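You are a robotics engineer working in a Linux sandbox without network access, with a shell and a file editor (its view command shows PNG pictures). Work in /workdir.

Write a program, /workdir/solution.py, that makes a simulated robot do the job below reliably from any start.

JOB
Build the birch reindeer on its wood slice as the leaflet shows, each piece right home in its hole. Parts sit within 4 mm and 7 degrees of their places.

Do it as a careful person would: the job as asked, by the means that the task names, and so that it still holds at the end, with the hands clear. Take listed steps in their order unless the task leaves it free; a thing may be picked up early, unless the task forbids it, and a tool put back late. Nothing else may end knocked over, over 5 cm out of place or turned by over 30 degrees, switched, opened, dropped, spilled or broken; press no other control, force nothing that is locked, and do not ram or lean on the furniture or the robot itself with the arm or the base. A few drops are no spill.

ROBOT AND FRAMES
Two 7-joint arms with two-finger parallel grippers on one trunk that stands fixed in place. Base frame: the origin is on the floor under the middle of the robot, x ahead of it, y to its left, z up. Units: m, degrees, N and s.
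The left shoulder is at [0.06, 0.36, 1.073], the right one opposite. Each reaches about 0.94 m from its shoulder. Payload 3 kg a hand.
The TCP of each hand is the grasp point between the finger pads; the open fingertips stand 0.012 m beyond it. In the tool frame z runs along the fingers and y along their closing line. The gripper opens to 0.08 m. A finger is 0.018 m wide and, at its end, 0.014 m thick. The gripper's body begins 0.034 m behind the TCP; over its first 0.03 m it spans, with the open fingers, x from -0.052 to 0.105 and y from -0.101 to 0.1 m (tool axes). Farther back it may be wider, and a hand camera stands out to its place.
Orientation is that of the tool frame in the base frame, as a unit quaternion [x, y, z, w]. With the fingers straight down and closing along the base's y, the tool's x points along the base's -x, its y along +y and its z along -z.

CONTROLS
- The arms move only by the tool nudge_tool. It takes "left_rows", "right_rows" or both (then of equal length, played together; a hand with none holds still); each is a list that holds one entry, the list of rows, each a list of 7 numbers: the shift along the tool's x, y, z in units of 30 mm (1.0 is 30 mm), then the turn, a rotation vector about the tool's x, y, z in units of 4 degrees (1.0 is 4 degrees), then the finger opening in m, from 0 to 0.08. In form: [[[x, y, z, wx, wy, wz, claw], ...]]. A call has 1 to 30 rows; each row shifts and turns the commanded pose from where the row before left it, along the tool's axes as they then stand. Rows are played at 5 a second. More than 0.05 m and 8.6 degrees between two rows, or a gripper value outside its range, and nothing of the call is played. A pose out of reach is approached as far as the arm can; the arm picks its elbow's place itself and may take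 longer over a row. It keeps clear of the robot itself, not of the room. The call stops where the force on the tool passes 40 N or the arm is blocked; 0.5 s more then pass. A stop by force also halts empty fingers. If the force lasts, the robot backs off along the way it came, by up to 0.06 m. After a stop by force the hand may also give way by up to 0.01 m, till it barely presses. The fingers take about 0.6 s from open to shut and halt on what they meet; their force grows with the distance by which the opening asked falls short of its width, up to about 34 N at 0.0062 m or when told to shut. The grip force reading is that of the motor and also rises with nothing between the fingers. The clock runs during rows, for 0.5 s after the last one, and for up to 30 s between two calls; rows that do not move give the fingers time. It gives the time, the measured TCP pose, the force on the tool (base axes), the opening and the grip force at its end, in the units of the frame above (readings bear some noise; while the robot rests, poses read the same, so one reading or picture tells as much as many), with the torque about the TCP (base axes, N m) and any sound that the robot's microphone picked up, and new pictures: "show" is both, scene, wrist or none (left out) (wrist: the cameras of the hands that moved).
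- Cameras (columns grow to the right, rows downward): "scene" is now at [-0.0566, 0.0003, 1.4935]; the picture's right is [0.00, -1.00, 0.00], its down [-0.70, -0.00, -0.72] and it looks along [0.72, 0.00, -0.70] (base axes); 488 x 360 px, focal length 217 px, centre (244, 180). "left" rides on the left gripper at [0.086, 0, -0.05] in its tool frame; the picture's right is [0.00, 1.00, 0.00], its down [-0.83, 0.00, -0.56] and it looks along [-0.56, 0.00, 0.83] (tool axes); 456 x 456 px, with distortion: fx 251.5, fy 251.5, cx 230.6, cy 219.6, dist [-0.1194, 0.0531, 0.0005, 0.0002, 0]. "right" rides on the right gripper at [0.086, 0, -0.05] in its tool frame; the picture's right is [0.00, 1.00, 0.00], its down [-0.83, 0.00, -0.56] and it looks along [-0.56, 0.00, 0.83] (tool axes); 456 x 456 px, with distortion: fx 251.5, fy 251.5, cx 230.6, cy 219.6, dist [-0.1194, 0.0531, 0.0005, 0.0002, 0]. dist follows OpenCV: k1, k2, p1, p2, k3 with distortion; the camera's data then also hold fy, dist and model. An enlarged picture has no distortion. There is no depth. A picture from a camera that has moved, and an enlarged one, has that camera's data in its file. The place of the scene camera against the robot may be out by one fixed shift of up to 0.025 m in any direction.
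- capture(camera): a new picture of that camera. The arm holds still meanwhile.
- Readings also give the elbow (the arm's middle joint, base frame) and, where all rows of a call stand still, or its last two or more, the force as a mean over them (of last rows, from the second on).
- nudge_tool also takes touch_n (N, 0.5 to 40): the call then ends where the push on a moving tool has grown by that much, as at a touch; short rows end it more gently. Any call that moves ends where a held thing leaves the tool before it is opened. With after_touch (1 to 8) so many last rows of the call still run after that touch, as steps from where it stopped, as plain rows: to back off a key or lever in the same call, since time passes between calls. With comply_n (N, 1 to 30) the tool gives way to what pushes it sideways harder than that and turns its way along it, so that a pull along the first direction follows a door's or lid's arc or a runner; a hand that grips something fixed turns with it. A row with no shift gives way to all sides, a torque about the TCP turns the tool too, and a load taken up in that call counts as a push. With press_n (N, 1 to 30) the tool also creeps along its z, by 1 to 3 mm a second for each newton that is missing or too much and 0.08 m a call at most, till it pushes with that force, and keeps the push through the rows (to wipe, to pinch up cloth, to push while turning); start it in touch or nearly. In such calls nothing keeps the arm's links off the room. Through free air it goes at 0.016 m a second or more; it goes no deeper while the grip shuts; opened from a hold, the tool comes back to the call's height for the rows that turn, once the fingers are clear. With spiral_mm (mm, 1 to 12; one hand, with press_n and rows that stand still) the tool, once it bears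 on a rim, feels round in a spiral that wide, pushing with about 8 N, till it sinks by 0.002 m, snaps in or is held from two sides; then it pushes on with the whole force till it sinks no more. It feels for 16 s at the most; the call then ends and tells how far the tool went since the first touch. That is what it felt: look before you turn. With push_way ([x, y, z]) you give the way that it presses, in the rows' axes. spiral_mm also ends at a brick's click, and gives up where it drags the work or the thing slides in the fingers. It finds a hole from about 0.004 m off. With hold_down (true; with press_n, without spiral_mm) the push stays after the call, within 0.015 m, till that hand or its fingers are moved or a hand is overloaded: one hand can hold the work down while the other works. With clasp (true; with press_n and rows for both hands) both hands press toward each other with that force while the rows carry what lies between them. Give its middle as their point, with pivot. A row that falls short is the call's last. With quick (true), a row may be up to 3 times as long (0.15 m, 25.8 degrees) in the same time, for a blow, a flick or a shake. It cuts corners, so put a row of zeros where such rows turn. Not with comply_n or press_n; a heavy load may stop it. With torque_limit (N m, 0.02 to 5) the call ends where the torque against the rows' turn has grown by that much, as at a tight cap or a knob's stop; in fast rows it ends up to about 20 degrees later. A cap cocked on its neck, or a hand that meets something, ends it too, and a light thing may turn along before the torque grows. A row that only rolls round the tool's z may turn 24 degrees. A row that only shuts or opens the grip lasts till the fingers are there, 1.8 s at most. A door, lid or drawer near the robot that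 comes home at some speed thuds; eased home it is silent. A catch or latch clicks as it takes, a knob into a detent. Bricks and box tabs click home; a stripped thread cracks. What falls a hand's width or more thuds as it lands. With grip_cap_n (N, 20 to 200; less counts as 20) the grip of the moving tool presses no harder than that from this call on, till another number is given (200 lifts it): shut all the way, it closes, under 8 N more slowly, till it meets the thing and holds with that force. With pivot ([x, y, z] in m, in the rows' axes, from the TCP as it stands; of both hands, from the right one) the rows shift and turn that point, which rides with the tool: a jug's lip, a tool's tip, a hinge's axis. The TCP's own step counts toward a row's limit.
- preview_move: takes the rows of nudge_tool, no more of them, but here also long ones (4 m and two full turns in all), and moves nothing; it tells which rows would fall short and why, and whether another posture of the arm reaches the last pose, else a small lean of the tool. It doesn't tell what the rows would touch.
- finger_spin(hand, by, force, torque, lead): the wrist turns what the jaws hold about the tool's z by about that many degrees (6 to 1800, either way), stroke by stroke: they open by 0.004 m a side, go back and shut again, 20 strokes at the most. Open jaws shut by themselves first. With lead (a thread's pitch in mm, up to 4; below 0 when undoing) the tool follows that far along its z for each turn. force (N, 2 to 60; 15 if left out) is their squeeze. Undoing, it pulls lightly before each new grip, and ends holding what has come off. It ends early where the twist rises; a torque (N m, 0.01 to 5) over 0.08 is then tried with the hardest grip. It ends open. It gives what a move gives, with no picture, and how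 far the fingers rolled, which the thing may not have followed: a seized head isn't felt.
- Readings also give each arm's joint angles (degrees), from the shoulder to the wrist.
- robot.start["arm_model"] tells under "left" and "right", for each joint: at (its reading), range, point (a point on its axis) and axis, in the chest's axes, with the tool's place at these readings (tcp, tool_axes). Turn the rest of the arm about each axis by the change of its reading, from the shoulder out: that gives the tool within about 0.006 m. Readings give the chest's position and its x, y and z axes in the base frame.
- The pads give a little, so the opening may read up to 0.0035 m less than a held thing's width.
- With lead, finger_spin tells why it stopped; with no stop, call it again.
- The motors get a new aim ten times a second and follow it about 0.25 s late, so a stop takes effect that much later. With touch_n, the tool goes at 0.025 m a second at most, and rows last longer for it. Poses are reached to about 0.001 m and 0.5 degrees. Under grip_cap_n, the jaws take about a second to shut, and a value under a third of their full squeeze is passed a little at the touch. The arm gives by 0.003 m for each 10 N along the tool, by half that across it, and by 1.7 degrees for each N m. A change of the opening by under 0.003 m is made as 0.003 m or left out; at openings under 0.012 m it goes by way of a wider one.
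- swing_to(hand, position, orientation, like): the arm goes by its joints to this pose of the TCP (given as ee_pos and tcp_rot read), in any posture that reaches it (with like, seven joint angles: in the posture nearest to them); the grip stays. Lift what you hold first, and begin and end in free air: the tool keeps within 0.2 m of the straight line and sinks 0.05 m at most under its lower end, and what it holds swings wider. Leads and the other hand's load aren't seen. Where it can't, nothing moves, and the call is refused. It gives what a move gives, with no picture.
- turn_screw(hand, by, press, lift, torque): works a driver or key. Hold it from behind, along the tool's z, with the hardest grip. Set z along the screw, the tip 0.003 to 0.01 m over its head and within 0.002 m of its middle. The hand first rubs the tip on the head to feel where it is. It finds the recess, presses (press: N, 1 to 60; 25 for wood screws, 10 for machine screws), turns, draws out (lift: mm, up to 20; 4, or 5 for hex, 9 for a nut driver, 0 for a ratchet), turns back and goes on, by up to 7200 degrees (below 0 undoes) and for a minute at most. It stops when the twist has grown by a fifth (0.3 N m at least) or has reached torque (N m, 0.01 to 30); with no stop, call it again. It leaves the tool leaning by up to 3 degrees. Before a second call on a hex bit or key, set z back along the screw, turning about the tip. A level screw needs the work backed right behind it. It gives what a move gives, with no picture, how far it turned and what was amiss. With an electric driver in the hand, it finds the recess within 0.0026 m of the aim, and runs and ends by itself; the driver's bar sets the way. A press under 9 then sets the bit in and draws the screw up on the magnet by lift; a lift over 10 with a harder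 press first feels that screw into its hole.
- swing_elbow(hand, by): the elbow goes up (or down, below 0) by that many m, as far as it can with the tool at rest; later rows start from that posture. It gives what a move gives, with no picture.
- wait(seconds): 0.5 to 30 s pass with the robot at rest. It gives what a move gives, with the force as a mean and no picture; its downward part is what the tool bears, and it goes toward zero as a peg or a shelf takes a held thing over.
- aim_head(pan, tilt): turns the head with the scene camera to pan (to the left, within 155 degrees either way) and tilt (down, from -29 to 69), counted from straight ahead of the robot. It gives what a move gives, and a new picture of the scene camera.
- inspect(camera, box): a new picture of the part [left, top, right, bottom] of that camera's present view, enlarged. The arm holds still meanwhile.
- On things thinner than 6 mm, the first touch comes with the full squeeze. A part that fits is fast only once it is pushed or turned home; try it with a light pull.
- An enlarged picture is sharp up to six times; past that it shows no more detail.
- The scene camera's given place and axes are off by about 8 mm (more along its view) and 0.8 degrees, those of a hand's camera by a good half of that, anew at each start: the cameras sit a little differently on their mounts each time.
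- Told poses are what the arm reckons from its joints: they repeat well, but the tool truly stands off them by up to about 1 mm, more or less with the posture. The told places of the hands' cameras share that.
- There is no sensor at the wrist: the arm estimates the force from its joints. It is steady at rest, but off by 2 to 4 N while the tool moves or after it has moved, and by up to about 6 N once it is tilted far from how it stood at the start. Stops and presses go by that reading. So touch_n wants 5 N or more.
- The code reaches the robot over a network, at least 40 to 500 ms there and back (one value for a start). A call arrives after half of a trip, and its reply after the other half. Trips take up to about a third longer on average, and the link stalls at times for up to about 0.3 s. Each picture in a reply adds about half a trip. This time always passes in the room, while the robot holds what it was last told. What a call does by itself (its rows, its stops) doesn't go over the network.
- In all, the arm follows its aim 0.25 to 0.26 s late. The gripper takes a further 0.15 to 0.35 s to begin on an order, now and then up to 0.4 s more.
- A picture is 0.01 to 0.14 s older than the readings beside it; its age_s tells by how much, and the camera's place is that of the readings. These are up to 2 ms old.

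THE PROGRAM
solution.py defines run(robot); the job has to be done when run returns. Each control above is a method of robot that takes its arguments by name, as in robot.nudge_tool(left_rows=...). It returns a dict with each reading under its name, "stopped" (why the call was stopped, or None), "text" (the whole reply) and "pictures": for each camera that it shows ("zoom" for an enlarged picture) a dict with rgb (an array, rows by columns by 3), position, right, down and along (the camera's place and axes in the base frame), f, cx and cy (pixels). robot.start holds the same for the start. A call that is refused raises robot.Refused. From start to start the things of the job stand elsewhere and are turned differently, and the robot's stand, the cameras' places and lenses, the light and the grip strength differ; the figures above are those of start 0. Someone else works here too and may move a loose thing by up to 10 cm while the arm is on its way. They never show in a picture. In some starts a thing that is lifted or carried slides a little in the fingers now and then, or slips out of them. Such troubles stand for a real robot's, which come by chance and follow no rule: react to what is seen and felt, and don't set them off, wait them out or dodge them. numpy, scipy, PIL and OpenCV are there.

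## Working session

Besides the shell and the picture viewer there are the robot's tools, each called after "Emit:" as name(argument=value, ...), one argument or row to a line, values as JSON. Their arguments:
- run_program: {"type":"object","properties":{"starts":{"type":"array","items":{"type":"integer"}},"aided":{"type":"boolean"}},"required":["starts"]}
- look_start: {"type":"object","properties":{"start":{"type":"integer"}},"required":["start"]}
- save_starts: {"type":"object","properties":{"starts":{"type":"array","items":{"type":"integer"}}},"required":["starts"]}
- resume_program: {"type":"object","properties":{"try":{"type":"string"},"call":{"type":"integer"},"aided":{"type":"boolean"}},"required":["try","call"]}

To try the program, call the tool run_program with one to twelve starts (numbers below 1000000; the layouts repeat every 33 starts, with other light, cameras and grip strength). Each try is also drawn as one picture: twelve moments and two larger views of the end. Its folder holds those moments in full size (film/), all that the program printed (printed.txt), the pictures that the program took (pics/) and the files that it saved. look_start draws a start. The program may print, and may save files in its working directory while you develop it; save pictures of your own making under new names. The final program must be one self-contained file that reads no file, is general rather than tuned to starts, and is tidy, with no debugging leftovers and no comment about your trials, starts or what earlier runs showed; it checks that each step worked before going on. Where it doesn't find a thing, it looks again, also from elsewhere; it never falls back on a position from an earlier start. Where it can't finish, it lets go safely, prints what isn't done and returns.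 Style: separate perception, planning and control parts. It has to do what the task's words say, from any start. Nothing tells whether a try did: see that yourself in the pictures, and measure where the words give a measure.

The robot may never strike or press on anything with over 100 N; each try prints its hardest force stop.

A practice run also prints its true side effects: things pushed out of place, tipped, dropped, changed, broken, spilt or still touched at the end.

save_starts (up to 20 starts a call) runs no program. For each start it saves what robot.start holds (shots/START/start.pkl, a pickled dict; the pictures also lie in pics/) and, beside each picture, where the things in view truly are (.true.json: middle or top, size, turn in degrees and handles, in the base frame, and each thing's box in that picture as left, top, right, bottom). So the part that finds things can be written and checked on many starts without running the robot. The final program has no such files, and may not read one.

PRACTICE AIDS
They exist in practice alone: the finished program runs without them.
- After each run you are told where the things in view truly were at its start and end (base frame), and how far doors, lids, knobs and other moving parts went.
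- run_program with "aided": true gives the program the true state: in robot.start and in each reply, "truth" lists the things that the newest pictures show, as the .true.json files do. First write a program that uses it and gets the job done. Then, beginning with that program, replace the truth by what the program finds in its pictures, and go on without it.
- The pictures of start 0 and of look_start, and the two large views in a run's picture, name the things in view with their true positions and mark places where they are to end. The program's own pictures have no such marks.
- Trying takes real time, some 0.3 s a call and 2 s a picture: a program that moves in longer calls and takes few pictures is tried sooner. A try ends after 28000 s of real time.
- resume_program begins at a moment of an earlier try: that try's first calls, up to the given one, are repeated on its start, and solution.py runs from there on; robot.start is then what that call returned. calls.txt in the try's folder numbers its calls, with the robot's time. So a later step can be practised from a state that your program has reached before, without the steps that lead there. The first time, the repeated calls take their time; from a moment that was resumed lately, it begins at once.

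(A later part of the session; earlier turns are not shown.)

```bash
cd /workdir && cat src/35_edges* src/50_control*
```

```text
# ---------- one thing, by its edges ----------

@dataclass
class Leeway:
    """How far a thing may be from its expected pose: along and about three axes, in mm and degrees."""
    shifts: tuple
    turns: tuple
    axes: np.ndarray = field(default_factory=lambda: np.eye(3))

    @property
    def sigma(self):
        return np.r_[np.array(self.shifts) * MM, np.radians(self.turns)]

    def about(self, pose):
        return Leeway(self.shifts, self.turns, pose[:3, :3])

    def strayed(self, guess, pose):
        turned = Rotation.from_matrix(pose[:3, :3] @ guess[:3, :3].T).as_rotvec()
        return np.r_[(pose[:3, 3] - guess[:3, 3]) @ self.axes, turned @ self.axes]


UNTUNED_LEEWAY = Leeway((6, 6, 5), (0.8, 0.8, 4))
STANDING_LEEWAY = Leeway((5, 5, 0.7), (0.8, 0.8, 6))
FALLEN_LEEWAY = Leeway((5, 5, 2.5), (7, 7, 8))
SHANK_LEEWAY = Leeway((0.4, 0.4, 0.4), (3, 3, 4))
GUIDE_LEEWAY = Leeway((3, 3, 0.4), (0.25, 0.25, 3))
WOBBLE_LEEWAY = Leeway((2.5, 2.5, 1.5), (3, 2, 4))              # of the head on its neck, in its own axes
LOAD_LEEWAY = Leeway((3, 0.4, 3), (0.8, 5, 1.2))                # in the tool's axes
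ROLLED_LEEWAY = Leeway((3, 0.4, 3), (3, 5, 3))                  # of a pin that was taken up lying
SLID_LEEWAY = Leeway((6, 0.4, 6), (2.5, 7, 2.5))
PASSING_LEEWAY = Leeway((0.8, 1.2, 0.8), (0.6, 0.7, 0.8))
SEATED_LEEWAY = Leeway((1.5, 1.5, 4), (1.2, 1.2, 4))            # in the seat's axes
STILL_LEEWAY = Leeway((0.4, 0.4, 0.4), (0.2, 0.2, 0.2))         # of what has not moved
ARMS_LEEWAY = Leeway((1.5, 1.5, 1.5), (0.25, 0.25, 0.25))       # between what the two arms reckon


@dataclass
class Sighting:
    pose: np.ndarray
    support: float          # the share of its visible edges that the pictures bear out
    samples: int            # how many edge samples were visible

    @property
    def evidence(self):
        """For choosing between poses that show more and less of a thing."""
        return self.samples * (self.support - 0.4)

    def out_of(self, expected):
        """The same, counted against at least so many samples: slipping out of sight bears nothing out."""
        samples = max(self.samples, expected)
        return Sighting(self.pose, self.support * (self.samples + 4) / (samples + 4), samples)


class EdgeFinder:
    """Compares the edges of known shapes with one view."""

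    def __init__(self, view, blockers):
        self.view = view
        self.blockers = [s.grown(0.7 * MM) for s in view.hand_solids + blockers]

    def image(self):
        return cv2.GaussianBlur(self.view.image, (0, 0), 0.7)

    def visible_edge(self, kind, pose):
        edge = placed_edge(pose, kind.outline(pose, self.view.eye))
        pixels, _ = self.view.project(edge[:, 0])
        ends, _ = self.view.project(edge[:, 0] + 0.1 * MM * unit(edge[:, 1]))
        length, inside = np.linalg.norm(ends - pixels, axis=1), self.view.inside(pixels, 4)
        return edge[inside & (length > 0.15 * length[inside].max(initial=0))
                    & ~hidden(self.view.eye, edge[:, 0], self.blockers, 0)]

    def in_picture(self, edge):
        """Pixels, pixel sizes and normals of edge samples; a normal points away from the dark side."""
        pixels, depth = self.view.project(edge[:, 0])
        normal = unit(self.view.project(edge[:, 0] + 0.1 * MM * edge[:, 1])[0] - pixels)[:, ::-1] * [1, -1]
        darker = self.view.project(edge[:, 0] + 0.1 * MM * edge[:, 2])[0] - pixels
        return pixels, depth / self.view.focal, normal * np.where((normal * darker).sum(1) > 0, -1, 1)[:, None]

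    def slopes(self, edge, pivot, axes):
        """How far each edge sample moves across itself as the thing shifts, and turns about the pivot."""
        pixels, _, normal = self.in_picture(edge)
        rays = (pixels - self.view.centre) / self.view.focal
        across = np.c_[normal, -(normal * rays).sum(1)] @ self.view.camera[:3, :3].T
        return np.c_[across @ axes, np.cross(edge[:, 0] - pivot, across) @ axes]

    def nearest_edges(self, pixels, normal, signed, reach):
        """For each sample, the offset along its normal to the likeliest edge, and that edge's strength."""
        stride = max(1.0, reach / 12)
        steps = np.arange(-int(reach / stride) - 5, int(reach / stride) + 6) * stride
        profile = 0
        for side in (-2.0, 0.0, 2.0):
            at = pixels[:, None] + steps[:, None] * normal[:, None] + side * (normal[:, ::-1] * [1, -1])[:, None]
            profile = profile + cv2.remap(self.image, at.astype(np.float32), None, cv2.INTER_LINEAR,
                                          borderMode=cv2.BORDER_REPLICATE) / 3
        slope = ndimage.gaussian_filter1d(profile, 1.2, axis=1, order=1)
        relative = slope / (ndimage.uniform_filter1d(profile, 9, axis=1) + 8)
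        light = relative.mean(-1)
        tint = np.linalg.norm(relative - light[..., None], axis=-1)
        strength = np.where(signed[:, None], np.maximum(light, 0), np.hypot(light, 2.5 * tint))
        peak = (strength >= ndimage.maximum_filter1d(strength, 3, axis=1)) & (np.abs(steps) <= reach)
        merit = np.sqrt(np.minimum(strength, 0.25)) * np.exp(-0.5 * (steps / (0.8 * reach)) ** 2) * peak
        best, rows = np.clip(merit.argmax(1), 3, len(steps) - 4), np.arange(len(pixels))
        near = best[:, None] + np.arange(-3, 4)
        rise = (slope[rows[:, None], near] * unit(slope[rows, best])[:, None]).sum(-1)
        rise = np.maximum(rise - 0.55 * rise.max(1, keepdims=True), 0) + 1e-9
        return (rise * steps[near]).sum(1) / rise.sum(1), strength[rows, best] * (merit.max(1) > 0)

    def matches(self, kind, pose, axes, reach):
        """A row for each visible edge sample: its slopes, the way to its match, how clear that is, the pixel size."""
        edge = self.visible_edge(kind, pose)
        if not len(edge):
            return np.zeros((0, 9))
        pixels, size, normal = self.in_picture(edge)
        offset, strength = self.nearest_edges(pixels, normal, edge[:, 2].any(1), max(4.0, reach / size.mean()))
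        return np.c_[self.slopes(edge, pose[:3, 3], axes), offset * size, ramp(strength, 0.008, 0.03), size]

    def colours(self, kind, pose):
        """What the picture shows where the main body of a thing would be seen."""
        body = kind.solids[0].at(pose)
        points = body.surface(3 * MM)
        points = points[~hidden(self.view.eye, points, self.blockers + [body])]
        pixels, _ = self.view.project(points)
        u, v = (pixels[self.view.inside(pixels)] + 0.5).astype(int).T
        return self.image[v, u]

    def rater(self, kind, guess):
        """A function that tells, for poses near the guess, how well each edge sample lies on a strong edge."""
        edge = spread(self.visible_edge(kind, guess), 130)
        if not len(edge):
            return lambda poses: np.zeros((len(poses), 0))
        _, size, normal = self.in_picture(edge)
        blur = max(1.0, 0.6 * MM / size.mean())
        logs = np.log(cv2.GaussianBlur(self.image, (0, 0), blur) + 8)
        logs = 2.5 * logs - 1.5 * logs.mean(-1, keepdims=True)
        dv, du = np.gradient(logs * blur, axis=(0, 1))
        tensor = np.stack([(du * du).mean(-1), 2 * (du * dv).mean(-1), (dv * dv).mean(-1)], -1)
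        form = np.c_[normal[:, 0] ** 2, normal[:, 0] * normal[:, 1], normal[:, 1] ** 2]
        local = apply(inverse(guess), edge[:, 0])

        def rate(poses):
            pixels, _ = self.view.project(local @ poses[:, :3, :3].transpose(0, 2, 1) + poses[:, None, :3, 3])
            u, v = np.clip(pixels + 0.5, 0, np.array(self.image.shape[1::-1]) - 1).astype(int).transpose(2, 0, 1)
            there = tensor[v, u]
            across, whole = (there * form).sum(-1), there[..., 0] + there[..., 2]
            return np.maximum(2 * across / (whole + 1e-9) - 1, 0) ** 2 * np.sqrt(whole / (whole + 0.07 ** 2))

        return rate


def pull(rows, reach, strayed, sigma):
    """The step that brings matched edge samples onto their edges, against the prior. Doubtful matches count less."""
    slopes, (wanted, found, size) = rows[:, :-3], rows[:, -3:].T
    scale, step = np.maximum(reach / 3.5, 0.6 * size), np.zeros(len(sigma))
    for _ in range(5):
        weight = found / (1 + ((wanted - slopes @ step) / scale) ** 2) ** 1.5 / edge_noise(size) ** 2
        step = np.linalg.solve(slopes.T @ (weight[:, None] * slopes) + np.diag(sigma ** -2),
                               slopes.T @ (weight * wanted) - strayed / sigma ** 2)
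    return step


def fit(finders, kind, pose, guess, leeway):
    """Pulls a pose onto the nearest edges of the views, held back by the guess and its leeway."""
    for reach in np.array((1.6, 1.1, 0.7, 0.5, 0.5)) * MM:
        rows = np.concatenate([finder.matches(kind, pose, leeway.axes, reach) for finder in finders])
        step = pull(rows, reach, leeway.strayed(guess, pose), leeway.sigma)
        pose = nudged(pose, step[None], leeway.axes)[0]
    wanted, found, size = rows[:, 6:].T
    miss = np.abs(wanted - rows[:, :6] @ step) / np.maximum(0.25 * MM, size)
    return Sighting(pose, np.sum(found * (1 - ramp(miss, 0.7, 1.3))) / (len(rows) + 4), len(rows))


def fit_together(own, errors, subjects):
    """Refines the poses of things that both hands see, along with the error, for each of the other hand's views, in
    where that hand reckons it is. Each subject is a thing, its leeway, and what may hide it. Gives poses and errors."""
    poses, others, errors = [thing.pose for thing, _, _ in subjects], list(errors), np.array(list(errors.values()))
    sigma = np.concatenate([leeway.sigma for _, leeway, _ in subjects] + [ARMS_LEEWAY.sigma[:3] / 2] * len(others))
    for reach in np.array((1.1, 1.1, 0.7, 0.5, 0.5)) * MM:
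        views, blocks = [own] + [view.shifted(error) for view, error in zip(others, errors)], []
        for (k, (thing, leeway, blockers)), (j, view) in itertools.product(enumerate(subjects), enumerate(views)):
            rows = EdgeFinder(view, blockers).matches(thing.kind, poses[k], leeway.axes, reach)
            blocks.append(np.c_[np.kron(np.eye(len(subjects))[k], rows[:, :6]),
                                np.kron(np.eye(len(views))[j, 1:], -rows[:, :3] @ leeway.axes.T), rows[:, 6:]])
        strayed = [leeway.strayed(thing.pose, pose) for (thing, leeway, _), pose in zip(subjects, poses)]
        step = pull(np.concatenate(blocks), reach, np.concatenate(strayed + list(errors)), sigma)
        poses = [nudged(poses[k], step[None, 6 * k:6 * k + 6], leeway.axes)[0] for k, (_, leeway, _) in enumerate(subjects)]
        errors = errors + step[6 * len(subjects):].reshape(-1, 3)
    return poses, dict(zip(others, errors))


def edge_noise(pixel_size):
    return np.hypot(0.3 * MM, 0.6 * pixel_size)


def likely_poses(finders, kind, guess, leeway, count):
    """A few distinct poses within the leeway whose edges lie on strong edges of the views."""
    raters = [finder.rater(kind, guess) for finder in finders]
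    random, sigma = np.random.default_rng(0), leeway.sigma

    def ranked(steps):
        rates = np.concatenate([rate(nudged(guess, steps, leeway.axes)) for rate in raters], 1)
        return steps[np.argsort(0.004 * ((steps / sigma) ** 2).sum(1) - rates.sum(1) / max(1, rates.shape[1]))]

    steps = random.normal(size=(2500, 6)) * sigma
    fine = np.minimum(sigma, np.r_[[1.2 * MM] * 3, [1.5 * MM / kind.size] * 3])
    for scale in (1.0, 0.5):
        steps = ranked(steps)[:60]
        steps = np.concatenate([steps, np.repeat(steps, 12, 0) + random.normal(size=(720, 6)) * fine * scale])
    chosen = []
    for pose in nudged(guess, ranked(steps), leeway.axes):
        if len(chosen) < count and all(kind.apart(pose, other) > 2.5 * MM for other in chosen):
            chosen.append(pose)
    return chosen


def measure(finders, kind, guess, leeway):
    """The best sighting of a thing of this kind near the guess."""
    expected = int(0.75 * sum(len(finder.visible_edge(kind, guess)) for finder in finders))
    starts = [guess] + likely_poses(finders, kind, guess, leeway, 3)
    sightings = [fit(finders, kind, start, guess, leeway).out_of(expected) for start in starts]
    seen = max(sightings, key=lambda s: s.support - 0.004 * kind.apart(s.pose, guess) / MM)
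    if kind.colour == RED:
        red = redness(np.concatenate([finder.colours(kind, seen.pose) for finder in finders]))
        seen.support *= ramp((red.sum() + 1) / (len(red) + 1), 0.15, 0.45)
    return seen


def measure_turned(finders, kind, guess, leeway, axis):
    """The same for a thing that may have been turned by any angle about the z of a frame."""
    seen = measure(finders, kind, guess, leeway)
    if seen.support > 0.55:
        return seen
    others = [measure(finders, kind, axis @ turn(Z, a) @ inverse(axis) @ guess, leeway) for a in range(9, 360, 9)]
    return max([seen] + others, key=lambda s: s.support - 0.0003 * gap(s.pose, guess)[1])


def pin_pose(finders, kind, guess):
    """Finds a pin's ball near a guess, and then the way that its shank points."""
    head = kind.solids[:1]
    centre = measure(finders, Kind(kind.name, kind.colour, head, [], rounded=head, spins=True), guess, FALLEN_LEEWAY).pose[:3, 3]
    turns = kind.rests[:2] + [turn(Z, angle) @ kind.rests[2] for angle in range(0, 360, 6)]
    poses = [frame(rest[:3, :3], centre) for rest in turns]
    return max((fit(finders, kind, pose, pose, SHANK_LEEWAY) for pose in poses), key=lambda s: s.evidence).pose


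def measure_loose(finders, thing, table):
    """The best sighting of a loose thing that wide views have shown. They may have mistaken its one end for the
    other, and of a pin they show no more than the ball."""
    kind, middle = thing.kind, 17 if thing.kind is ANTLER else 0
    guesses = [pin_pose(finders, kind, thing.pose) if kind in PINS else thing.pose]
    guesses += [] if kind.spins else [thing.pose @ at_mm(middle) @ turn(Z, 180) @ at_mm(-middle)]
    resting = [pose for guess in guesses if (pose := kind.at_rest(guess, table)) is not None]
    sightings = [measure(finders, kind, pose, STANDING_LEEWAY) for pose in resting]
    if max([s.support for s in sightings], default=0) < 0.65:
        for guess in guesses:
            seen = measure(finders, kind, guess, FALLEN_LEEWAY)
            sightings.append(replace(seen, support=seen.support - 0.06 * bool(resting)))
    return max(sightings, key=lambda s: s.support)


def uncertainty(finders, thing, leeway, point):
    """How far off a point of a thing would be at the most, if it were measured in these views."""
    knowledge = np.diag(leeway.sigma ** -2)
    for finder in finders:
        edge = finder.visible_edge(thing.kind, thing.pose)
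        slopes = finder.slopes(edge, point, leeway.axes) / edge_noise(finder.in_picture(edge)[1])[:, None]
        knowledge += slopes.T @ slopes / 16
    variance = np.linalg.inv(knowledge)
    return np.sqrt(np.trace(variance[:3, :3]) + np.trace(variance[3:, 3:]) * (15 * MM) ** 2)


def calibrate(views, sightings):
    """The camera's mount and the slice's pose that best explain where each view saw the slice, and the misfit."""
    marks = np.array(SLICE.spots + [(0, 60, 0), (0, -60, 0)]) * MM
    seen = [apply(inverse(view.camera), apply(sighting.pose, marks)) for view, sighting in zip(views, sightings)]
    level = frame(turn(Z, heading(sightings[0].pose[:3, 0]))[:3, :3], sightings[0].pose[:3, 3])

    def unpack(x):
        return twisted(CAMERA_MOUNT, x[:6]), twisted(level, np.r_[x[6:9], 0, 0, x[9]])

    def errors(x):
        mount, pose = unpack(x)
        expected = [apply(inverse(view.tool @ mount), apply(pose, marks)) for view in views]
        misses = [e[:, :2] - s[:, :2] / s[:, 2:] * e[:, 2:] for e, s in zip(expected, seen)]
        return np.r_[np.ravel(misses) / (0.3 * MM), x[:3] / (5 * MM), x[3:6] / np.radians(0.6)]

    solution = least_squares(errors, np.zeros(10), x_scale=MM, loss="soft_l1")
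    return *unpack(solution.x), 0.3 * MM * np.sqrt(np.mean(solution.fun[:-6] ** 2))


# ======================================================================================
# Control
# ======================================================================================

class Rig:
    """Moves the hands and takes their pictures, and keeps what is known of them up to date."""

    def __init__(self, robot):
        self.robot, start = robot, robot.start
        chest = frame(np.array(start["chest axes"]).T, start["chest position"])
        self.hands = []
        for name in ("left", "right"):
            picture = start["pictures"][name]
            lens = picture["f"], np.array([picture["cx"], picture["cy"]]), len(picture["rgb"])
            self.hands.append(Hand(name, Arm(start["arm_model"][name], chest), lens, CAMERA_MOUNT))
        self.note(start)
        self.aim = {hand: hand.tool for hand in self.hands}         # the commanded poses
        self.claw = {hand: FULLY_OPEN for hand in self.hands}       # the commanded openings

    def note(self, reply):
        for hand in self.hands:
            hand.tool = frame(Rotation.from_quat(reply[f"{hand.name}_tcp_rot"]).as_matrix(), reply[f"{hand.name}_ee_pos"])
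            hand.joints = np.radians(reply[f"{hand.name}_joint angles"])
            hand.opening = max(0.0, reply[f"{hand.name}_width"])

    def order(self, hand, goal, control, /, **arguments):
        """Has one of the robot's controls take a hand to a goal. Any stop is a Trouble, and so is a lost load."""
        try:
            reply = control(**arguments)
        except self.robot.Refused as reason:
            raise Refusal(f"a move of the {hand.name} hand was refused: {reason}") from None
        self.note(reply)
        short = "out of reach" in reply["text"]
        self.aim[hand] = hand.tool if short or reply["stopped"] else goal
        if hand.load and hand.opening < 2 * MM:
            name, hand.load = hand.load.kind.name, None
            raise Trouble(f"the {name} is no longer in the {hand.name} hand")
        if reply["stopped"]:
            raise Trouble(f"the {hand.name} hand was stopped: {reply['stopped']}")
        if short:
            raise NoRoute(f"the {hand.name} hand fell short of its goal")

    def play(self, hand, poses, rest=0, **options):
        """Leads a hand through poses and lets it rest for so many rows."""
        poses = list(poses) + list(poses[-1:]) * rest
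        for first in range(0, len(poses), 30):
            path = [self.aim[hand]] + poses[first:first + 30]
            steps = [difference(a, b) for a, b in zip(path, path[1:])]
            rows = [[*(step[:3] / 0.03).tolist(), *(np.degrees(step[3:]) / 4).tolist(), float(self.claw[hand])]
                    for step in steps]
            self.order(hand, path[-1], self.robot.nudge_tool, **{f"{hand.name}_rows": [rows]}, **options)

    def follow(self, hand, route):
        """Goes along a route. It crosses by the joints, so that the forearm is where the plan has left room for it."""
        self.play(hand, route.up)
        for pose, joints in route.across:
            self.order(hand, pose, self.robot.swing_to, hand=hand.name, position=pose[:3, 3].tolist(),
                       orientation=Rotation.from_matrix(pose[:3, :3]).as_quat().tolist(), like=np.degrees(joints).tolist())
            planned, actual = hand.arm.spines(np.array([joints, hand.joints]))
            if np.linalg.norm(planned - actual, axis=1).max() > 40 * MM:
                raise NoRoute(f"the {hand.name} arm does not take the planned posture")
        self.play(hand, route.down or [self.aim[hand]], rest=3)

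    def glide(self, hand, goal, stride, rest=0, **options):
        self.play(hand, line(self.aim[hand], goal, stride, 4.0), rest, **options)

    def push(self, hand, offset, stride, rest=0):
        self.glide(hand, moved(self.aim[hand], offset), stride, rest)

    def home_in(self, hand, goal, point, way, halts, **options):
        """Comes to a goal along a way, with halts at these distances before it. At each it takes out what
        friction in the joints leaves of an error, as judged at a point that rides with the tool. Gives the miss."""
        bias, lever = np.zeros(3), apply(inverse(goal), point)
        for halt in (*halts, 0.0):
            target = moved(goal, -halt * way)
            self.glide(hand, moved(target, bias), 5 * MM, **options)
            miss = apply(target, lever) - apply(hand.tool, lever)
            bias = np.clip(bias + 0.75 * miss, -3 * MM, 3 * MM)
        return np.linalg.norm(miss)

    def set_fingers(self, hand, opening):
        if abs(self.claw[hand] - opening) > 0.1 * MM or opening > hand.opening + 2 * MM:
            self.claw[hand] = opening
            self.play(hand, [self.aim[hand]])

    def picture(self, hand, box):
        zoom = self.robot.inspect(camera=hand.name, box=[int(side) for side in box])["pictures"]["zoom"]
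        solids = hand.solids(hand.tool)[:-1] + [s for h in self.hands if h is not hand for s in h.solids(h.tool)]
        return View(zoom["rgb"].astype(np.float32), zoom["f"], np.array([zoom["cx"], zoom["cy"]]) - 0.5,
                    hand.tool, hand.mount, solids)

    def wide_picture(self, hand):
        """All that a hand's camera sees beyond the fingers."""
        _, (middle, _), width = hand.lens
        side = 3 * width // 4
        return self.picture(hand, [middle - side // 2, 0, middle - side // 2 + side, side])

    def close_up(self, hand, points, margin):
        """An enlarged picture of these points and a margin around them."""
        focal, _, width = hand.lens
        pixels, depth = hand.outlook(hand.tool).project(points)
        low, high = np.clip([pixels.min(0), pixels.max(0)], 0, width)
        side = int(np.clip((high - low).max() + 2 * margin * focal / np.median(depth), width / 6 + 1, width))
        corner = np.clip((low + high - side) / 2, 0, width - side).astype(int)
        return self.picture(hand, [*corner, *(corner + side)])
```

```bash
cd /workdir && sed -n 1,330p src/40_planning*
```

```text
# ======================================================================================
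# Planning
# ======================================================================================

APPROACH = 60 * MM          # a hand comes to a part, and leaves it, straight along its fingers from this far
SHORT_OF_HOME = 1.0 * MM    # how far above its place a part is let go
ARM_RADIUS = 0.06
ARM_MARGIN = 0.015          # its shape and its posture are known less well than the hand's
EASY_RANGE = np.radians([(-90, -99, -50, 42, -180, -20, -180), (80, 99, 50, 180, 180, 180, 180)])      # elbow up and out
LONGEST_SWING = np.array([35, 35, 35, 45, 70, 50, 110])     # of each joint at one go
ATTITUDES = np.array([turn(apply(turn(Z, towards), X), lean) @ turn(Z, spin) @ DOWN
                      for lean in range(0, 81, 20) for towards in range(0, 360 if lean else 1, 30)
                      for spin in range(0, 360, 30)])


class Arm:
    """Kinematics of one arm, from the robot's own description of it. Joint angles are in radians here."""

    def __init__(self, model, chest):
        self.zero = np.radians(model["at"])
        self.limits = np.radians(model["range"]).T
        self.points = apply(chest, model["point"])
        self.axes = unit(np.array(model["axis"]) @ chest[:3, :3].T)
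        self.tool = chest @ frame(Rotation.from_matrix(np.array(model["tool_axes"]).T).as_matrix(), model["tcp"])
        self.shoulder = self.points[0]

    def forward(self, q):
        """Tool poses, joint points and joint axes for rows of joint angles."""
        poses = np.tile(np.eye(4), (len(q), 1, 1))
        rotation, position = poses[:, :3, :3].copy(), np.zeros((len(q), 3))
        points, axes = np.zeros((2, len(q), 7, 3))
        for j, (point, axis) in enumerate(zip(self.points, self.axes)):
            points[:, j], axes[:, j] = rotation @ point + position, rotation @ axis
            angle, k = (q[:, j] - self.zero[j])[:, None, None], np.cross(np.eye(3), axis)
            rotation = rotation @ (np.eye(3) + np.sin(angle) * k + (1 - np.cos(angle)) * (k @ k))
            position = points[:, j] - rotation @ point
        poses[:, :3, :3], poses[:, :3, 3] = rotation, position
        return poses @ self.tool, points, axes

    def solve(self, goals, seed=None):
        """Elbow-up joint angles for tool poses, and how strained each posture is: inf where there is none."""
        goals = np.asarray(goals)
        reach = goals[:, :3, 3] - 0.207 * goals[:, :3, 2] - self.shoulder
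        q = np.tile(np.radians([0, 30, 0, 95, 0, 55, -45]), (len(goals), 1))
        q[:, 0] = np.arctan2(reach[:, 1], reach[:, 0]) * np.sign(self.axes[0, 2])
        q = q if seed is None else np.broadcast_to(seed, q.shape).copy()
        low, high = np.clip(EASY_RANGE, *self.limits)
        low[6], high[6] = -np.inf, np.inf
        miss, busy = np.ones(len(goals)), np.flatnonzero(np.linalg.norm(reach, axis=1) < 0.81)
        for k in range(30):
            if len(busy):
                step, miss[busy] = self.improve(goals[busy], q[busy], 0.5 if k < 8 else 0.0)
                q[busy] = np.clip(q[busy] + step, low, high)
                busy = busy[(miss[busy] > 0.2 * MM) | (k < 8)]
        middle = self.limits[:, 6].mean()
        q[:, 6] = (q[:, 6] - middle + np.pi) % (2 * np.pi) - np.pi + middle
        _, _, _, elbow, roll, bend, spin = np.degrees(q).T
        spare = np.degrees(self.limits[1, 6] - middle) - np.abs(spin - np.degrees(middle))
        strain = (2 * ramp(elbow, 70, 42) ** 2 + 2 * ramp(elbow, 140, 170) + 0.5 * (roll / 90) ** 2
                  + ramp(bend, 20, -20) ** 2 * 1.5 + 2 * ramp(spare, 45, 12) ** 2)
        return q, np.where((miss < 1 * MM) & (spare > 12) & (np.abs(roll) < 150), strain, np.inf)

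    def improve(self, goals, q, ease):
        """A step towards the goals that also eases the rolls of upper arm and forearm, and the miss before it."""
        poses, points, axes = self.forward(q)
        turning = Rotation.from_matrix(goals[:, :3, :3] @ poses[:, :3, :3].transpose(0, 2, 1)).as_rotvec()
        error = np.concatenate([goals[:, :3, 3] - poses[:, :3, 3], 0.2 * turning], 1)
        slopes = np.concatenate([np.cross(axes, poses[:, None, :3, 3] - points), 0.2 * axes], 2)
        drift = -ease * q * [0, 0, 1, 0, 0.15, 0, 0]
        wanted = error[..., None] - slopes.transpose(0, 2, 1) @ drift[..., None]
        step = drift + (slopes @ np.linalg.solve(slopes.transpose(0, 2, 1) @ slopes + 1e-4 * np.eye(6), wanted))[..., 0]
        return step / np.maximum(1, np.abs(step).max(1, keepdims=True) / 0.5), np.linalg.norm(error, axis=1)

    def spines(self, q):
        """For rows of joint angles, points along the middle of forearm and wrist, and of the bulge on their inner side."""
        poses, points, axes = self.forward(q)
        elbow, wrist, hand = points[:, 3], points[:, 4], points[:, 6]
        forearm = [wrist + f * (elbow - wrist) for f in np.linspace(0, 1, 7)]
        bulge = [point - 0.065 * np.sign(self.shoulder[1]) * axes[:, 5] for point in forearm[:3]]
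        return np.stack(forearm + bulge + [(wrist + hand) / 2, hand - 0.03 * poses[:, :3, 2]], 1)


@dataclass(eq=False)
class Hand:
    """What is known of one hand at present."""
    name: str
    arm: Arm
    lens: tuple                     # its camera's focal length, centre and picture width
    mount: np.ndarray
    tool: np.ndarray = None
    joints: np.ndarray = None
    opening: float = FULLY_OPEN
    load: Thing = None              # what it holds, in the tool frame
    origin: Thing = None            # how that stood before it was taken up

    @property
    def held(self):
        return self.load.at(self.tool)

    @property
    def grip(self):
        return Grip(inverse(self.load.pose), round(self.opening + 2 * MM, 3))

    @property
    def load_leeway(self):
        rolled = self.load.kind in PINS and self.origin.pose[2, 2] < 0.9
        return (ROLLED_LEEWAY if rolled else LOAD_LEEWAY).about(self.tool)

    @property
    def hulls(self):
        return gripper_hulls(round(self.opening, 3)) + ([Hull(self.load.solids, 8 * MM)] if self.load else [])

    def solids(self, tool):
        return [s.at(tool) for s in finger_solids(self.opening) + PALM + CAMERA_HOUSING[:1]]

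    def surface(self, tool, joints):
        """Points all over the hand, its load and the forearm."""
        shell = ball(ARM_RADIUS / MM).surface(35 * MM)
        return np.concatenate([apply(tool, hull.points) for hull in self.hulls]
                              + [shell + point for point in self.arm.spines(joints[None])[0]])

    def outlook(self, tool):
        """The view that its camera would have, without a picture."""
        focal, centre, width = self.lens
        return View(np.empty((width, width, 0)), focal, centre, tool, self.mount, self.solids(tool)[:-1])


@dataclass
class World:
    """What is known of the table at present."""
    left: Hand
    right: Hand
    table: float = TABLE_GUESS
    extent: np.ndarray = field(default_factory=lambda: np.array(WORKSPACE).T)   # the corners of where the kit lay at first
    slice: Thing = None
    built: dict = field(default_factory=dict)       # the things in their seats
    loose: list = field(default_factory=list)
    clutter: np.ndarray = field(default_factory=lambda: np.zeros((0, 3)))
    foreign: np.ndarray = field(default_factory=lambda: np.zeros((0, 3)))      # clutter known not to be of the kit
    refuted: list = field(default_factory=list)     # things that a close look did not find where a wide one had
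    shunned: list = field(default_factory=list)     # tool poses at which something went wrong

    @property
    def hands(self):
        return self.left, self.right

    def other(self, hand):
        return self.right if hand is self.left else self.left

    @property
    def reindeer(self):
        return ([self.slice] if self.slice else []) + list(self.built.values())

    def things(self, without=()):
        return [t for t in self.reindeer + self.loose if t not in without]

    def within(self, points, margin):
        return ((points[:, :2] > self.extent[0] - margin) & (points[:, :2] < self.extent[1] + margin)).all(1)

    def on_table(self, points):
        return bool(self.within(points, 5 * MM).all())

    def survey(self, views):
        """What wide views show of the places that the kit's parts can have got to."""
        taken = cKDTree(self.foreign[:, :2])
        return Survey(views, self.table, lambda points: self.within(points, 0.1) & (taken.query(points[:, :2])[0] > 5 * MM))

    def blockers(self, without=()):
        """All that may stand in a camera's way, but for the hands."""
        top = box((0, -2000, -50), (2000, 2000, 0)).at(shift(z=self.table))
        return [top] + [s for t in self.things(without) for s in t.solids]

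    def riding_on(self, thing):
        """A built thing, and all that moves with it."""
        if thing.kind is HEAD:
            return [thing] + [t for seat, t in self.built.items() if seat.parent is HEAD]
        return [thing] + [t for t in self.reindeer if t is not thing and thing.kind in (SLICE, BODY)]

    def bears(self, seat):
        """Whether what carries a seat is there."""
        return all(any(t.kind is kind for t in self.reindeer) for kind in (seat.parent, *seat.guides) if kind is not seat.kind)

    def move_together(self, things, pose):
        """Moves things as one, so that the first has this pose."""
        change = pose @ inverse(things[0].pose)
        for thing in things:
            thing.pose = change @ thing.pose

    def place_of(self, seat):
        parent = next(t for t in self.reindeer if t.kind is seat.parent)
        return Thing(seat.kind, parent.pose @ seat.pose)

    def settled_in(self, seat):
        """Where a part is expected once it has been let go in its seat."""
        return Thing(seat.kind, self.place_of(seat).pose @ seat.sag)

    def guides(self, seat):
        return [t for t in self.reindeer if t.kind in seat.guides]

    def site(self, seat, hand):
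        """Points around the mouth of a seat, and of the part that a hand brings to it."""
        points = np.concatenate([t.points for t in self.guides(seat)])
        return np.concatenate([points[np.linalg.norm(points - self.place_of(seat).mouth, axis=1) < 55 * MM], hand.held.points])


class Space:
    """The room that the hands have to move in."""

    def __init__(self, world, without=(), extra=()):
        self.table, self.shunned = world.table, world.shunned
        self.points = np.concatenate([world.clutter, *[t.points for t in world.things(without)], *extra])
        self.tree = cKDTree(self.points)

    def room(self, hulls, tool, spine, enough):
        """How clear a hand and its forearm are of the table, and of all else."""
        lowest = min((hull.points @ tool[2, :3]).min() for hull in hulls) + tool[2, 3]
        berth = ARM_RADIUS + ARM_MARGIN
        arm = self.tree.query(spine, distance_upper_bound=berth + enough)[0].min() - berth
        return (min(lowest, spine[:, 2].min() - ARM_RADIUS) - self.table,
                min(arm, room_around(hulls, (self.points - tool[:3, 3]) @ tool[:3, :3], enough)))

    def around(self, point):
        """The same, for hands that stay close to a point; quicker to ask."""
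        part = copy.copy(self)
        part.points = self.points[np.linalg.norm(self.points - point, axis=1) < 0.3]
        return part


def space_of(world, hand, without=()):
    """The room that one hand has while the other stays where it is."""
    other = world.other(hand)
    return Space(world, without, [other.surface(other.tool, other.joints)])


def tightness(room, ample):
    return 4 * max(0.0, 1 - room / ample) ** 3 if room > 0.7 * MM else np.inf


# ---------- routes ----------

def raised(hand, tool, joints, level):
    """The tool lifted till all that it carries is above a level, and drawn in if the arm needs that."""
    lowest = min(apply(tool, hull.points)[:, 2].min() for hull in hand.hulls)
    inward = unit((hand.arm.shoulder - tool[:3, 3]) * (1, 1, 0))
    poses = [moved(tool, max(0.0, level - lowest) * Z + pull * inward) for pull in (0, 0.02, 0.05, 0.09)]
    q, strain = hand.arm.solve(poses, joints)
    first = np.argmax(np.isfinite(strain))
    return poses[first], q[first]


@dataclass
class Route:
    """Tool poses on the way up, tool poses with their joint angles across, and tool poses on the way down."""
    up: list
    across: list
    down: list


def steps_aside(tool):
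    """Offsets by which a hand may get out from under something before it rises; the first is none."""
    level = [apply(turn(Z, heading(-tool[:3, 2]) + angle), X) for angle in (0, 60, -60, 120, -120, 180)]
    return [0 * Z] + [length * way for length in (0.05, 0.1) for way in (-tool[:3, 2], *level)]


def polyline(corners, stride):
    return [pose for a, b in zip(corners, corners[1:]) if gap(a, b)[0] > 0.1 * MM for pose in line(a, b, stride)]


def plan_route(world, hand, goal, floor):
    """The way of a hand to a goal, as low over a floor as there is room."""
    arm, hulls, space, stride = hand.arm, hand.hulls, space_of(world, hand), (25 if hand.load else 42) * MM
    (goal_joints,), (strain,) = arm.solve([goal])
    if not np.isfinite(strain):
        raise NoRoute(f"the {hand.name} hand cannot reach where it has to go")

    def rooms(poses, q):
        return (min(space.room(hulls, pose, spine, 30 * MM)) for pose, spine in zip(poses, arm.spines(q)))

    def ascent(end, joints, offsets, level, needed):
        """The corners of a way from an end of the route up to a level, and the joint angles there. Offsets
        that lead to no free way are struck off, as they would not for a higher level either."""
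        needed = min(needed, next(rooms([end], joints[None])) - 1 * MM)
        while offsets:
            foot = moved(end, offsets[0])
            top, top_joints = raised(hand, foot, joints, level)
            poses = polyline([end, foot, top], 15 * MM) + [top]
            q, strain = arm.solve(poses, joints)
            if (np.isfinite(strain).all() or not offsets[0].any()) and all(room >= needed for room in rooms(poses, q)):
                return [end, foot, top], top_joints
            del offsets[0]
        return None, None

    levels = ([0.0] if gap(hand.tool, goal)[0] < 0.1 else []) + list(world.table + np.arange(floor, 0.42, 0.04))
    for wide, narrow in ((25 * MM, 8 * MM), (10 * MM, 2 * MM)):
        exits, entries = steps_aside(hand.tool), steps_aside(goal)
        for level in levels:
            (up, qa), (down, qb) = (ascent(hand.tool, hand.joints, exits, level, narrow),
                                    ascent(goal, goal_joints, entries, level, narrow))
            if not (up and down):
                break
            swings = int((np.degrees(np.abs(qb - qa)) / LONGEST_SWING).max()) + 1
            q = np.linspace(qa, qb, 14 * swings + 1)
            poses = arm.forward(q)[0]
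            if all(room >= wide for room in rooms(poses, q)):
                across = list(zip([*poses[14:-1:14], down[-1]], q[14::14]))
                return Route(polyline(up, stride), across, polyline(down[::-1], stride))
    raise NoRoute(f"there is no free way for the {hand.name} hand")


# ---------- where to take and to put a part ----------

@dataclass
class Stand:
    """A tool pose for one grip on a part at a given place."""
    cost: float
    tool: np.ndarray = None


def plan_stands(space, hand, part, grips, seated=False):
    """For each grip, the best tool pose to take a loose part, or to let a part go in its seat."""
    kind, arm, space = part.kind, hand.arm, space.around(part.position)
    way = part.pose[:3, 2] if seated else Z
    pose, ample = (moved(part.pose, SHORT_OF_HOME * way), 5 * MM) if seated else (part.pose, 14 * MM)
    tools = np.array([pose @ kind.symmetries @ grip.pose for grip in grips]).reshape(-1, 4, 4)
    q, strain = np.zeros((len(tools), 7)), np.where(tools[:, 2, 2] < 0.2, 0.0, np.inf)
    lift = shift(*way * (kind.entry + 20 * MM))
    for step, poses in enumerate((tools, tools @ shift(z=-APPROACH), lift @ tools)):
        open_ = np.isfinite(strain)
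```

```bash
cd /workdir && sed -n 331,640p src/40_planning*
```

```text
        q[open_], more = arm.solve(poses[open_], q[open_] if step else None)
        strain[open_] = np.maximum(strain[open_], more + 0.4 * (1 + poses[open_, 2, 2]))
        spines = spines if step else arm.spines(q)
    for failed in space.shunned:
        strain += 2 * (np.abs((tools - failed)[:, :3] * (1, 1, 1, 10)).max((1, 2)) < 0.15)
    stands = []
    for grip, members in zip(grips, np.arange(len(tools)).reshape(-1, len(kind.symmetries))):
        best = Stand(np.inf)
        for k in members[np.argsort(strain[members])]:
            if strain[k] >= best.cost - 0.05:
                break
            cost, worst = strain[k], np.array([ample, ample])
            for offset in (0 * Z, -0.015 * tools[k, :3, 2], -0.04 * tools[k, :3, 2], 0.015 * way, lift[:3, 3]):
                if cost < best.cost:
                    room = space.room(gripper_hulls(grip.opening), moved(tools[k], offset), spines[k] + offset, ample)
                    worst = np.minimum(worst, room)
                    cost = strain[k] + tightness(worst[0], 6 * MM) + tightness(worst[1], ample)
            if cost < best.cost:
                best = Stand(cost, tools[k])
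        stands.append(best)
    return stands


def costs(stands):
    return np.array([stand.cost for stand in stands])


@dataclass
class Transfer:
    """How a part gets into the hand that will put it in: by passing it on, or by way of a stop on the table."""
    cost: float
    hand: Hand = None
    grip: Grip = None
    tool: np.ndarray = None
    passes: list = field(default_factory=list)      # the grips of the hands that take it over, in turn
    stopover: np.ndarray = None
    push: np.ndarray = None                         # if set, the part is not taken up but pushed by this offset


def plan_transfer(world, part, place):
    """The cheapest way to bring a loose part to its place."""
    kind, space = part.kind, Space(world, [part])
    grips = usable_grips(kind)
    dislike = np.array([grip.cost for grip in grips])
    picks = {hand: plan_stands(space, hand, part, grips) for hand in world.hands}
    puts = {hand: costs(plan_stands(space, hand, place, grips, True)) for hand in world.hands}

    def cheapest(onward):
        """The best transfer, given for each hand what it costs to go on from each grip."""
        totals = {hand: costs(picks[hand]) + dislike + onward[hand] for hand in world.hands}
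        hand = min(totals, key=lambda h: totals[h].min())
        k = totals[hand].argmin()
        return k, Transfer(totals[hand][k], hand, grips[k], picks[hand][k].tool)

    _, best = cheapest(puts)
    if best.cost > 6 and not kind.spins:
        onward, choices = puts, []
        for _ in range(2):
            options = {hand: 5 + passing_costs(kind) + dislike + onward[world.other(hand)] for hand in world.hands}
            onward = {hand: options[hand].min(1) for hand in world.hands}
            choices.insert(0, {hand: options[hand].argmin(1) for hand in world.hands})
            k, transfer = cheapest(onward)
            giver = transfer.hand
            for choice in choices:
                k, giver = choice[giver][k], world.other(giver)
                transfer.passes.append(grips[k])
            best = min(best, transfer, key=lambda t: t.cost)
    if best.cost > 8 and kind is not ANTLER:
        for spot in (spot for rest in kind.firm_rests for spot in free_spots(world, space, kind, rest)[:8]):
            there = {hand: costs(plan_stands(space, hand, spot, grips)) for hand in world.hands}
            rest = min((there[hand] + dislike + puts[hand]).min() for hand in world.hands)
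            _, transfer = cheapest({hand: 4 + there[hand] + rest for hand in world.hands})
            transfer.stopover = spot.pose
            best = min(best, transfer, key=lambda t: t.cost)
    return best


def plan_rescue(world, part):
    """A way to get a part out of a tight spot: any hold on it, and a roomy place to lay it as it lies now; a pin
    that stands on its ball is left leaning, to fall over. Failing that, a log may be pushed."""
    space, best = Space(world, [part]), Transfer(np.inf)
    grips = rough_grips(part) + (usable_grips(part.kind) if part.kind in LOGS else [])
    tip_over = turn(Y, 30 * (part.kind in PINS and part.pose[2, 2] < -0.9))
    spots = free_spots(world, space, part.kind, tip_over @ frame(part.pose[:3, :3]))[:8]
    for hand in world.hands if grips else ():
        picks = plan_stands(space, hand, part, grips)
        for k in np.argsort(costs(picks) + [grip.cost for grip in grips])[:4]:
            for spot in spots:
                cost = 15 + picks[k].cost + grips[k].cost + plan_stands(space, hand, spot, [grips[k]])[0].cost
                if cost < best.cost:
                    best = Transfer(cost, hand, grips[k], picks[k].tool, stopover=spot.pose)
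    return min(best, plan_push(world, part), key=lambda t: t.cost) if best.cost > 25 and part.kind in LOGS else best


def plan_push(world, part):
    """A way to push a log that no hand can take, along the table to where one can."""
    space, grips, best = Space(world, [part]), usable_grips(part.kind), Transfer(np.inf)
    for way in (sign * unit(axis * (1, 1, 0)) for axis in part.pose[:3, :3].T if abs(axis[2]) < 0.3 for sign in (1, -1)):
        pushers = pushing_grips(part, way)
        starts = {hand: plan_stands(space, hand, part, pushers) for hand in world.hands}
        for distance in np.arange(20, 81, 12) * MM:
            there = part.at(shift(*distance * way))
            if not world.on_table(there.points) or space.tree.query(there.points)[0].min() < 5 * MM:
                break
            totals = {hand: costs(starts[hand]) + costs(plan_stands(space, hand, there, pushers)) for hand in world.hands}
            hand = min(totals, key=lambda h: totals[h].min())
            k, cost = totals[hand].argmin(), 20 + totals[hand].min()
            if cost < best.cost:
                cost += min((costs(plan_stands(space, h, there, grips)) + [g.cost for g in grips]).min() for h in world.hands)
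            if cost < best.cost:
                best = Transfer(cost, hand, pushers[k], starts[hand][k].tool, push=distance * way)
    return best


def plan_fetch(world, seat):
    """The loose part that is easiest to bring to a seat, and how."""
    plans = [(part, plan_transfer(world, part, world.place_of(seat))) for part in world.loose if part.kind is seat.kind]
    if all(transfer.cost > 25 for _, transfer in plans):
        plans += [(part, plan_rescue(world, part)) for part, _ in plans]
    return min(plans, key=lambda plan: plan[1].cost, default=(None, Transfer(np.inf)))


def plan_facing(world):
    """The slice's holes let the reindeer face either way. Gives the slice's pose for the way that is easier
    to build, and the parts that will be hemmed in when their turn comes."""
    def forecast(pose):
        trial, effort, hemmed_in = replace(world, slice=Thing(SLICE, pose), built={}, loose=list(world.loose)), 0.0, []
        for seat in SEATS:
            if seat.kind is not LEG:
                plans = [(plan_transfer(trial, t, trial.place_of(seat)).cost, t) for t in trial.loose if t.kind is seat.kind]
                cost, part = min(plans, key=lambda plan: plan[0], default=(0.0, None))
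                trial.loose = [t for t in trial.loose if t is not part and t.kind is not LEG]
                effort += min(cost, 50)
                hemmed_in += [part] if cost > 25 and seat.kind is not ANTLER else []
            trial.built[seat] = trial.place_of(seat)
        return effort, pose, hemmed_in

    return min(forecast(world.slice.pose), forecast(world.slice.pose @ turn(Z, 180)), key=lambda f: f[0])[1:]


def plan_put_down(world, hand):
    """The pose in which a hand can leave what it holds: back where it was, at rest on a free spot of the table,
    or else just over one, as it lies in the fingers."""
    kind, space = hand.load.kind, space_of(world, hand)
    hand_low = min(apply(DOWN, hull.points)[:, 2].min() for hull in hand.hulls)
    over = shift(z=apply(DOWN, hand.load.points)[:, 2].min() - hand_low + SKIM)
    resting = (spot for rest in kind.firm_rests for spot in free_spots(world, space, kind, rest))
    as_held = (spot.at(over) for yaw in (0, 90, 180, 270)
               for spot in free_spots(world, space, kind, frame((turn(Z, yaw) @ DOWN @ hand.load.pose)[:3, :3])))
    for spot in itertools.chain([] if kind in PINS else [hand.origin], resting, as_held):
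        if plan_stands(space, hand, spot, [hand.grip])[0].cost < 6:
            return spot.pose
    raise Trouble(f"there is no place to put the {kind.name} down")


def free_spots(world, space, kind, rest):
    """Places on the table where a part can be put down, roomy ones within easy reach of both arms first."""
    rest = moved(rest, -apply(rest, kind.points)[:, 2].min() * Z)
    marks, spots = spread(kind.points, 60), []
    for x, y in itertools.product(*(np.arange(low + 0.015, high, 0.02) for low, high in world.extent.T)):
        for yaw in range(0, 360 if abs(rest[2, 2]) < 0.99 or not kind.spins else 1, 45):
            pose = shift(x, y, world.table) @ turn(Z, yaw) @ rest
            room = space.tree.query(apply(pose, marks), distance_upper_bound=45 * MM)[0].min()
            if room > 15 * MM and world.on_table(apply(pose, marks)):
                spots.append((np.hypot(x - 0.55, y) - 6 * min(room, 45 * MM), pose))
    chosen = []
    for _, pose in sorted(spots, key=lambda s: s[0]):
        if len(chosen) < 24 and all(gap(pose, c.pose)[0] > 0.05 or gap(pose, c.pose)[1] > 60 for c in chosen):
            chosen.append(Thing(kind, pose))
    return chosen


def plan_meeting(world, giver, grip):
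    """A pose for the giving hand in free air, over the table if that can be, at which the other can take its load
    by a grip."""
    taker, space = world.other(giver), Space(world)
    relative = giver.load.pose @ grip.pose
    places = [shift(x, y, world.table + z) for x in (0.5, 0.57, 0.64) for y in (-0.08, 0.08, 0.2) for z in (0.22, 0.32)]
    tools = np.concatenate([place @ ATTITUDES for place in places])
    tools = tools[(tools @ relative)[:, 2, 2] < 0.2]
    (q, strain), (their_q, their_strain) = giver.arm.solve(tools), taker.arm.solve(tools @ relative)
    strain += their_strain + 3 * (tools[:, 2, 3] - world.table) + 2 * (tools[:, 0, 3] < world.extent[0, 0] + 0.02)
    for k in np.argsort(strain)[:np.isfinite(strain).sum()]:
        own, theirs = giver.arm.spines(q[[k]])[0], taker.arm.spines(their_q[[k]])[0]
        apart = np.linalg.norm(own[:, None] - theirs, axis=-1).min()
        if (apart > 3 * ARM_RADIUS and min(space.room(giver.hulls, tools[k], own, 0.05)) > 0.04
                and min(space.room(taker.hulls, tools[k] @ relative, theirs, 0.05)) > 0.04):
            return tools[k]
    raise Trouble(f"the hands cannot meet to pass the {giver.load.kind.name}")


# ---------- where to look from ----------

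def plan_outlooks(world, hand, target, distances, room, spins=1, lowest=10):
    """Free tool poses from which a hand's camera looks at a point, with their costs: the easiest for each
    direction of view, so many degrees above the level at least, and each of so many ranges of the camera's roll."""
    sights = [CAMERA_MOUNT[:3, 3] + d * apply(turn(Y, -angle), Z) for d in distances for angle in (12, 30, 48)]
    tools = np.concatenate([shift(*target) @ ATTITUDES @ shift(*-sight) for sight in sights])
    tools = tools[tools[:, 2, 3] > world.table + 0.11]
    q, cost = hand.arm.solve(tools)
    outward = (tools @ CAMERA_MOUNT)[:, :3, 3] - target
    distance = np.linalg.norm(outward, axis=1)
    cost += 5 * distance + 0.7 * (1 + tools[:, 2, 2])
    slope, bearing = np.arcsin(outward[:, 2] / distance), np.arctan2(outward[:, 1], outward[:, 0])
    roll = np.arctan2(tools[:, 1, 0], tools[:, 0, 0]) % (2 * np.pi)
    bins = np.c_[slope // 0.35, bearing * np.cos(slope // 0.35 * 0.35) // 0.45, roll * spins // (2 * np.pi)]
    space, hulls, found, tries = space_of(world, hand), hand.hulls, {}, collections.Counter()
    for k in np.argsort(cost)[:np.isfinite(cost).sum()]:
        key = tuple(bins[k])
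        if key not in found and tries[key] < 5 and slope[k] > np.radians(lowest):
            tries[key] += 1
            if min(space.room(hulls, tools[k], hand.arm.spines(q[[k]])[0], room)) >= room:
                found[key] = Stand(cost[k], tools[k])
    return list(found.values())


def survey_stations(world, hand):
    """Tool poses from which a hand's camera looks down on its half of the table, from near and from far."""
    stations = {"left": [(0.60, 0.44, 0, 12), (0.60, 0.24, 0, 12), (0.80, 0.44, -150, 16), (0.80, 0.24, 180, 16),
                         (0.80, 0.05, 180, 22)],
                "right": [(0.60, -0.33, 0, 12), (0.60, -0.14, 0, 12), (0.59, 0.04, 0, 8), (0.80, -0.14, 180, 16),
                          (0.80, -0.33, 150, 16)]}
    return [shift(x, y, world.table + 0.39) @ turn(Z, yaw) @ turn(Y, lean) @ DOWN @ shift(*-CAMERA_MOUNT[:3, 3])
            for x, y, yaw, lean in stations[hand.name]]


def parking(world, hand):
    return shift(0.5, 1.4 * hand.arm.shoulder[1], world.table + 0.32) @ DOWN


def is_parked(world, hand):
    return gap(hand.tool, parking(world, hand))[0] < 0.02


def varied(stands, count):
    """So many tool poses, easy ones, that are turned as differently as can be."""
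    chosen = [min(stands, key=lambda s: s.cost).tool] if stands else []
    while len(chosen) < min(count, len(stands)):
        chosen.append(max(stands, key=lambda s: min(gap(s.tool, c)[1] for c in chosen) - 12 * s.cost).tool)
    return chosen


def plan_review(world, hand):
    """Two tool poses from which a hand's camera sees the reindeer's parts best between them."""
    middle, parts = joined(world.reindeer).points.mean(0), world.reindeer[-7:]
    middle[2] = (world.table + max(t.points[:, 2].max() for t in parts)) / 2
    stands = plan_outlooks(world, hand, middle, (0.3, 0.36), 50 * MM, lowest=25)
    chosen = []

    def doubt(stand):
        views = [hand.outlook(s.tool) for s in chosen + [stand]]
        return 0.3 * stand.cost + np.mean([uncertainty([EdgeFinder(v, world.blockers([t])) for v in views], t,
                                                       STANDING_LEEWAY if t.kind is SLICE else SEATED_LEEWAY.about(t.pose),
                                                       t.position) for t in parts]) / (0.2 * MM)

    while len(chosen) < min(2, len(stands)):
        chosen.append(min((s for s in stands if not any(s is c for c in chosen)), key=doubt))
    return [stand.tool for stand in chosen]


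def plan_side_looks(world, hand, tool):
    """Roomy tool poses beside and above one that waits over a part, the lowest first."""
    poses = [moved(tool @ shift(y=side * (40 + rise / 2) * MM), rise * MM * Z) for rise in (30, 70, 120) for side in (1, -1)]
    space, hulls, (q, strain) = space_of(world, hand), hand.hulls, hand.arm.solve(poses)
    return [pose for pose, spine, cost in zip(poses, hand.arm.spines(q), strain)
            if np.isfinite(cost) and min(space.room(hulls, pose, spine, 20 * MM)) >= 20 * MM]


def plan_study(world, part):
    """The hand that has the easier look at a part, and two tool poses from which it sees it."""
    options = {hand: plan_outlooks(world, hand, part.position, (0.2, 0.28), 40 * MM, lowest=45) for hand in world.hands}
    hand = max(options, key=lambda h: len(options[h]))
    return hand, varied(options[hand], 2)


def plan_peek(world, hand, seat, gate):
    """A tool pose a little before the gate of a seat, from which its own camera sees best where the seat is."""
    place, guides = world.place_of(seat), world.guides(seat)
    way, guide, blockers = place.pose[:3, 2], joined(guides), world.blockers(guides)
    sideways = gate[:3, 1]
    offsets = [back * MM * way + side * MM * sideways + ahead * MM * np.cross(way, sideways) for back in (14, 30)
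               for side, ahead in ((0, 0), (25, 0), (-25, 0), (55, 0), (-55, 0), (0, 25), (0, -25))]
    space, hulls, best = space_of(world, hand), hand.hulls, Stand(np.inf, moved(gate, offsets[0]))
    q, strain = hand.arm.solve([moved(gate, offset) for offset in offsets])
    for offset, spine, cost in zip(offsets, hand.arm.spines(q), strain):
        tool, over = moved(gate, offset), moved(gate, (offset @ way) * way)
        room = min(min(space.room(hulls, pose, spine, 12 * MM)) for pose in line(over, tool, 10 * MM))
        finder = EdgeFinder(hand.outlook(tool), blockers + hand.load.at(tool).solids)
        doubt = uncertainty([finder], guide, GUIDE_LEEWAY, place.mouth)
        cost = 0.3 * cost + tightness(room - 2 * MM, 10 * MM) + doubt / (0.2 * MM) + np.linalg.norm(offset) / (40 * MM)
        if cost < best.cost:
            best = Stand(cost, tool)
    return best.tool


def plan_witness(world, holder, guides, earlier):
    """Poses from which the other hand's camera adds to what the holder's own and earlier views show of its load,
    and also sees some guides; the best first."""
    witness, held, guide = world.other(holder), holder.held, joined(guides) if guides else None
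    known = [EdgeFinder(view, world.blockers()) for view in (holder.outlook(holder.tool), *earlier)]
    in_the_way, stands = holder.solids(holder.tool), plan_outlooks(world, witness, held.tip, (0.2, 0.27, 0.36), 60 * MM)
    for stand in stands:
        view = witness.outlook(stand.tool)
        view.focal, view.centre = view.framing(held.tip, 60 * MM)
        doubt = uncertainty(known + [EdgeFinder(view, world.blockers() + in_the_way)], held, holder.load_leeway, held.tip)
        if guide:
            finder = EdgeFinder(view, world.blockers(guides) + in_the_way + held.solids)
            doubt += 0.25 * uncertainty([finder], guide, ARMS_LEEWAY, held.tip)
        stand.cost = 0.4 * stand.cost + doubt / (0.15 * MM)
    return [stand.tool for stand in sorted(stands, key=lambda s: s.cost)]
```

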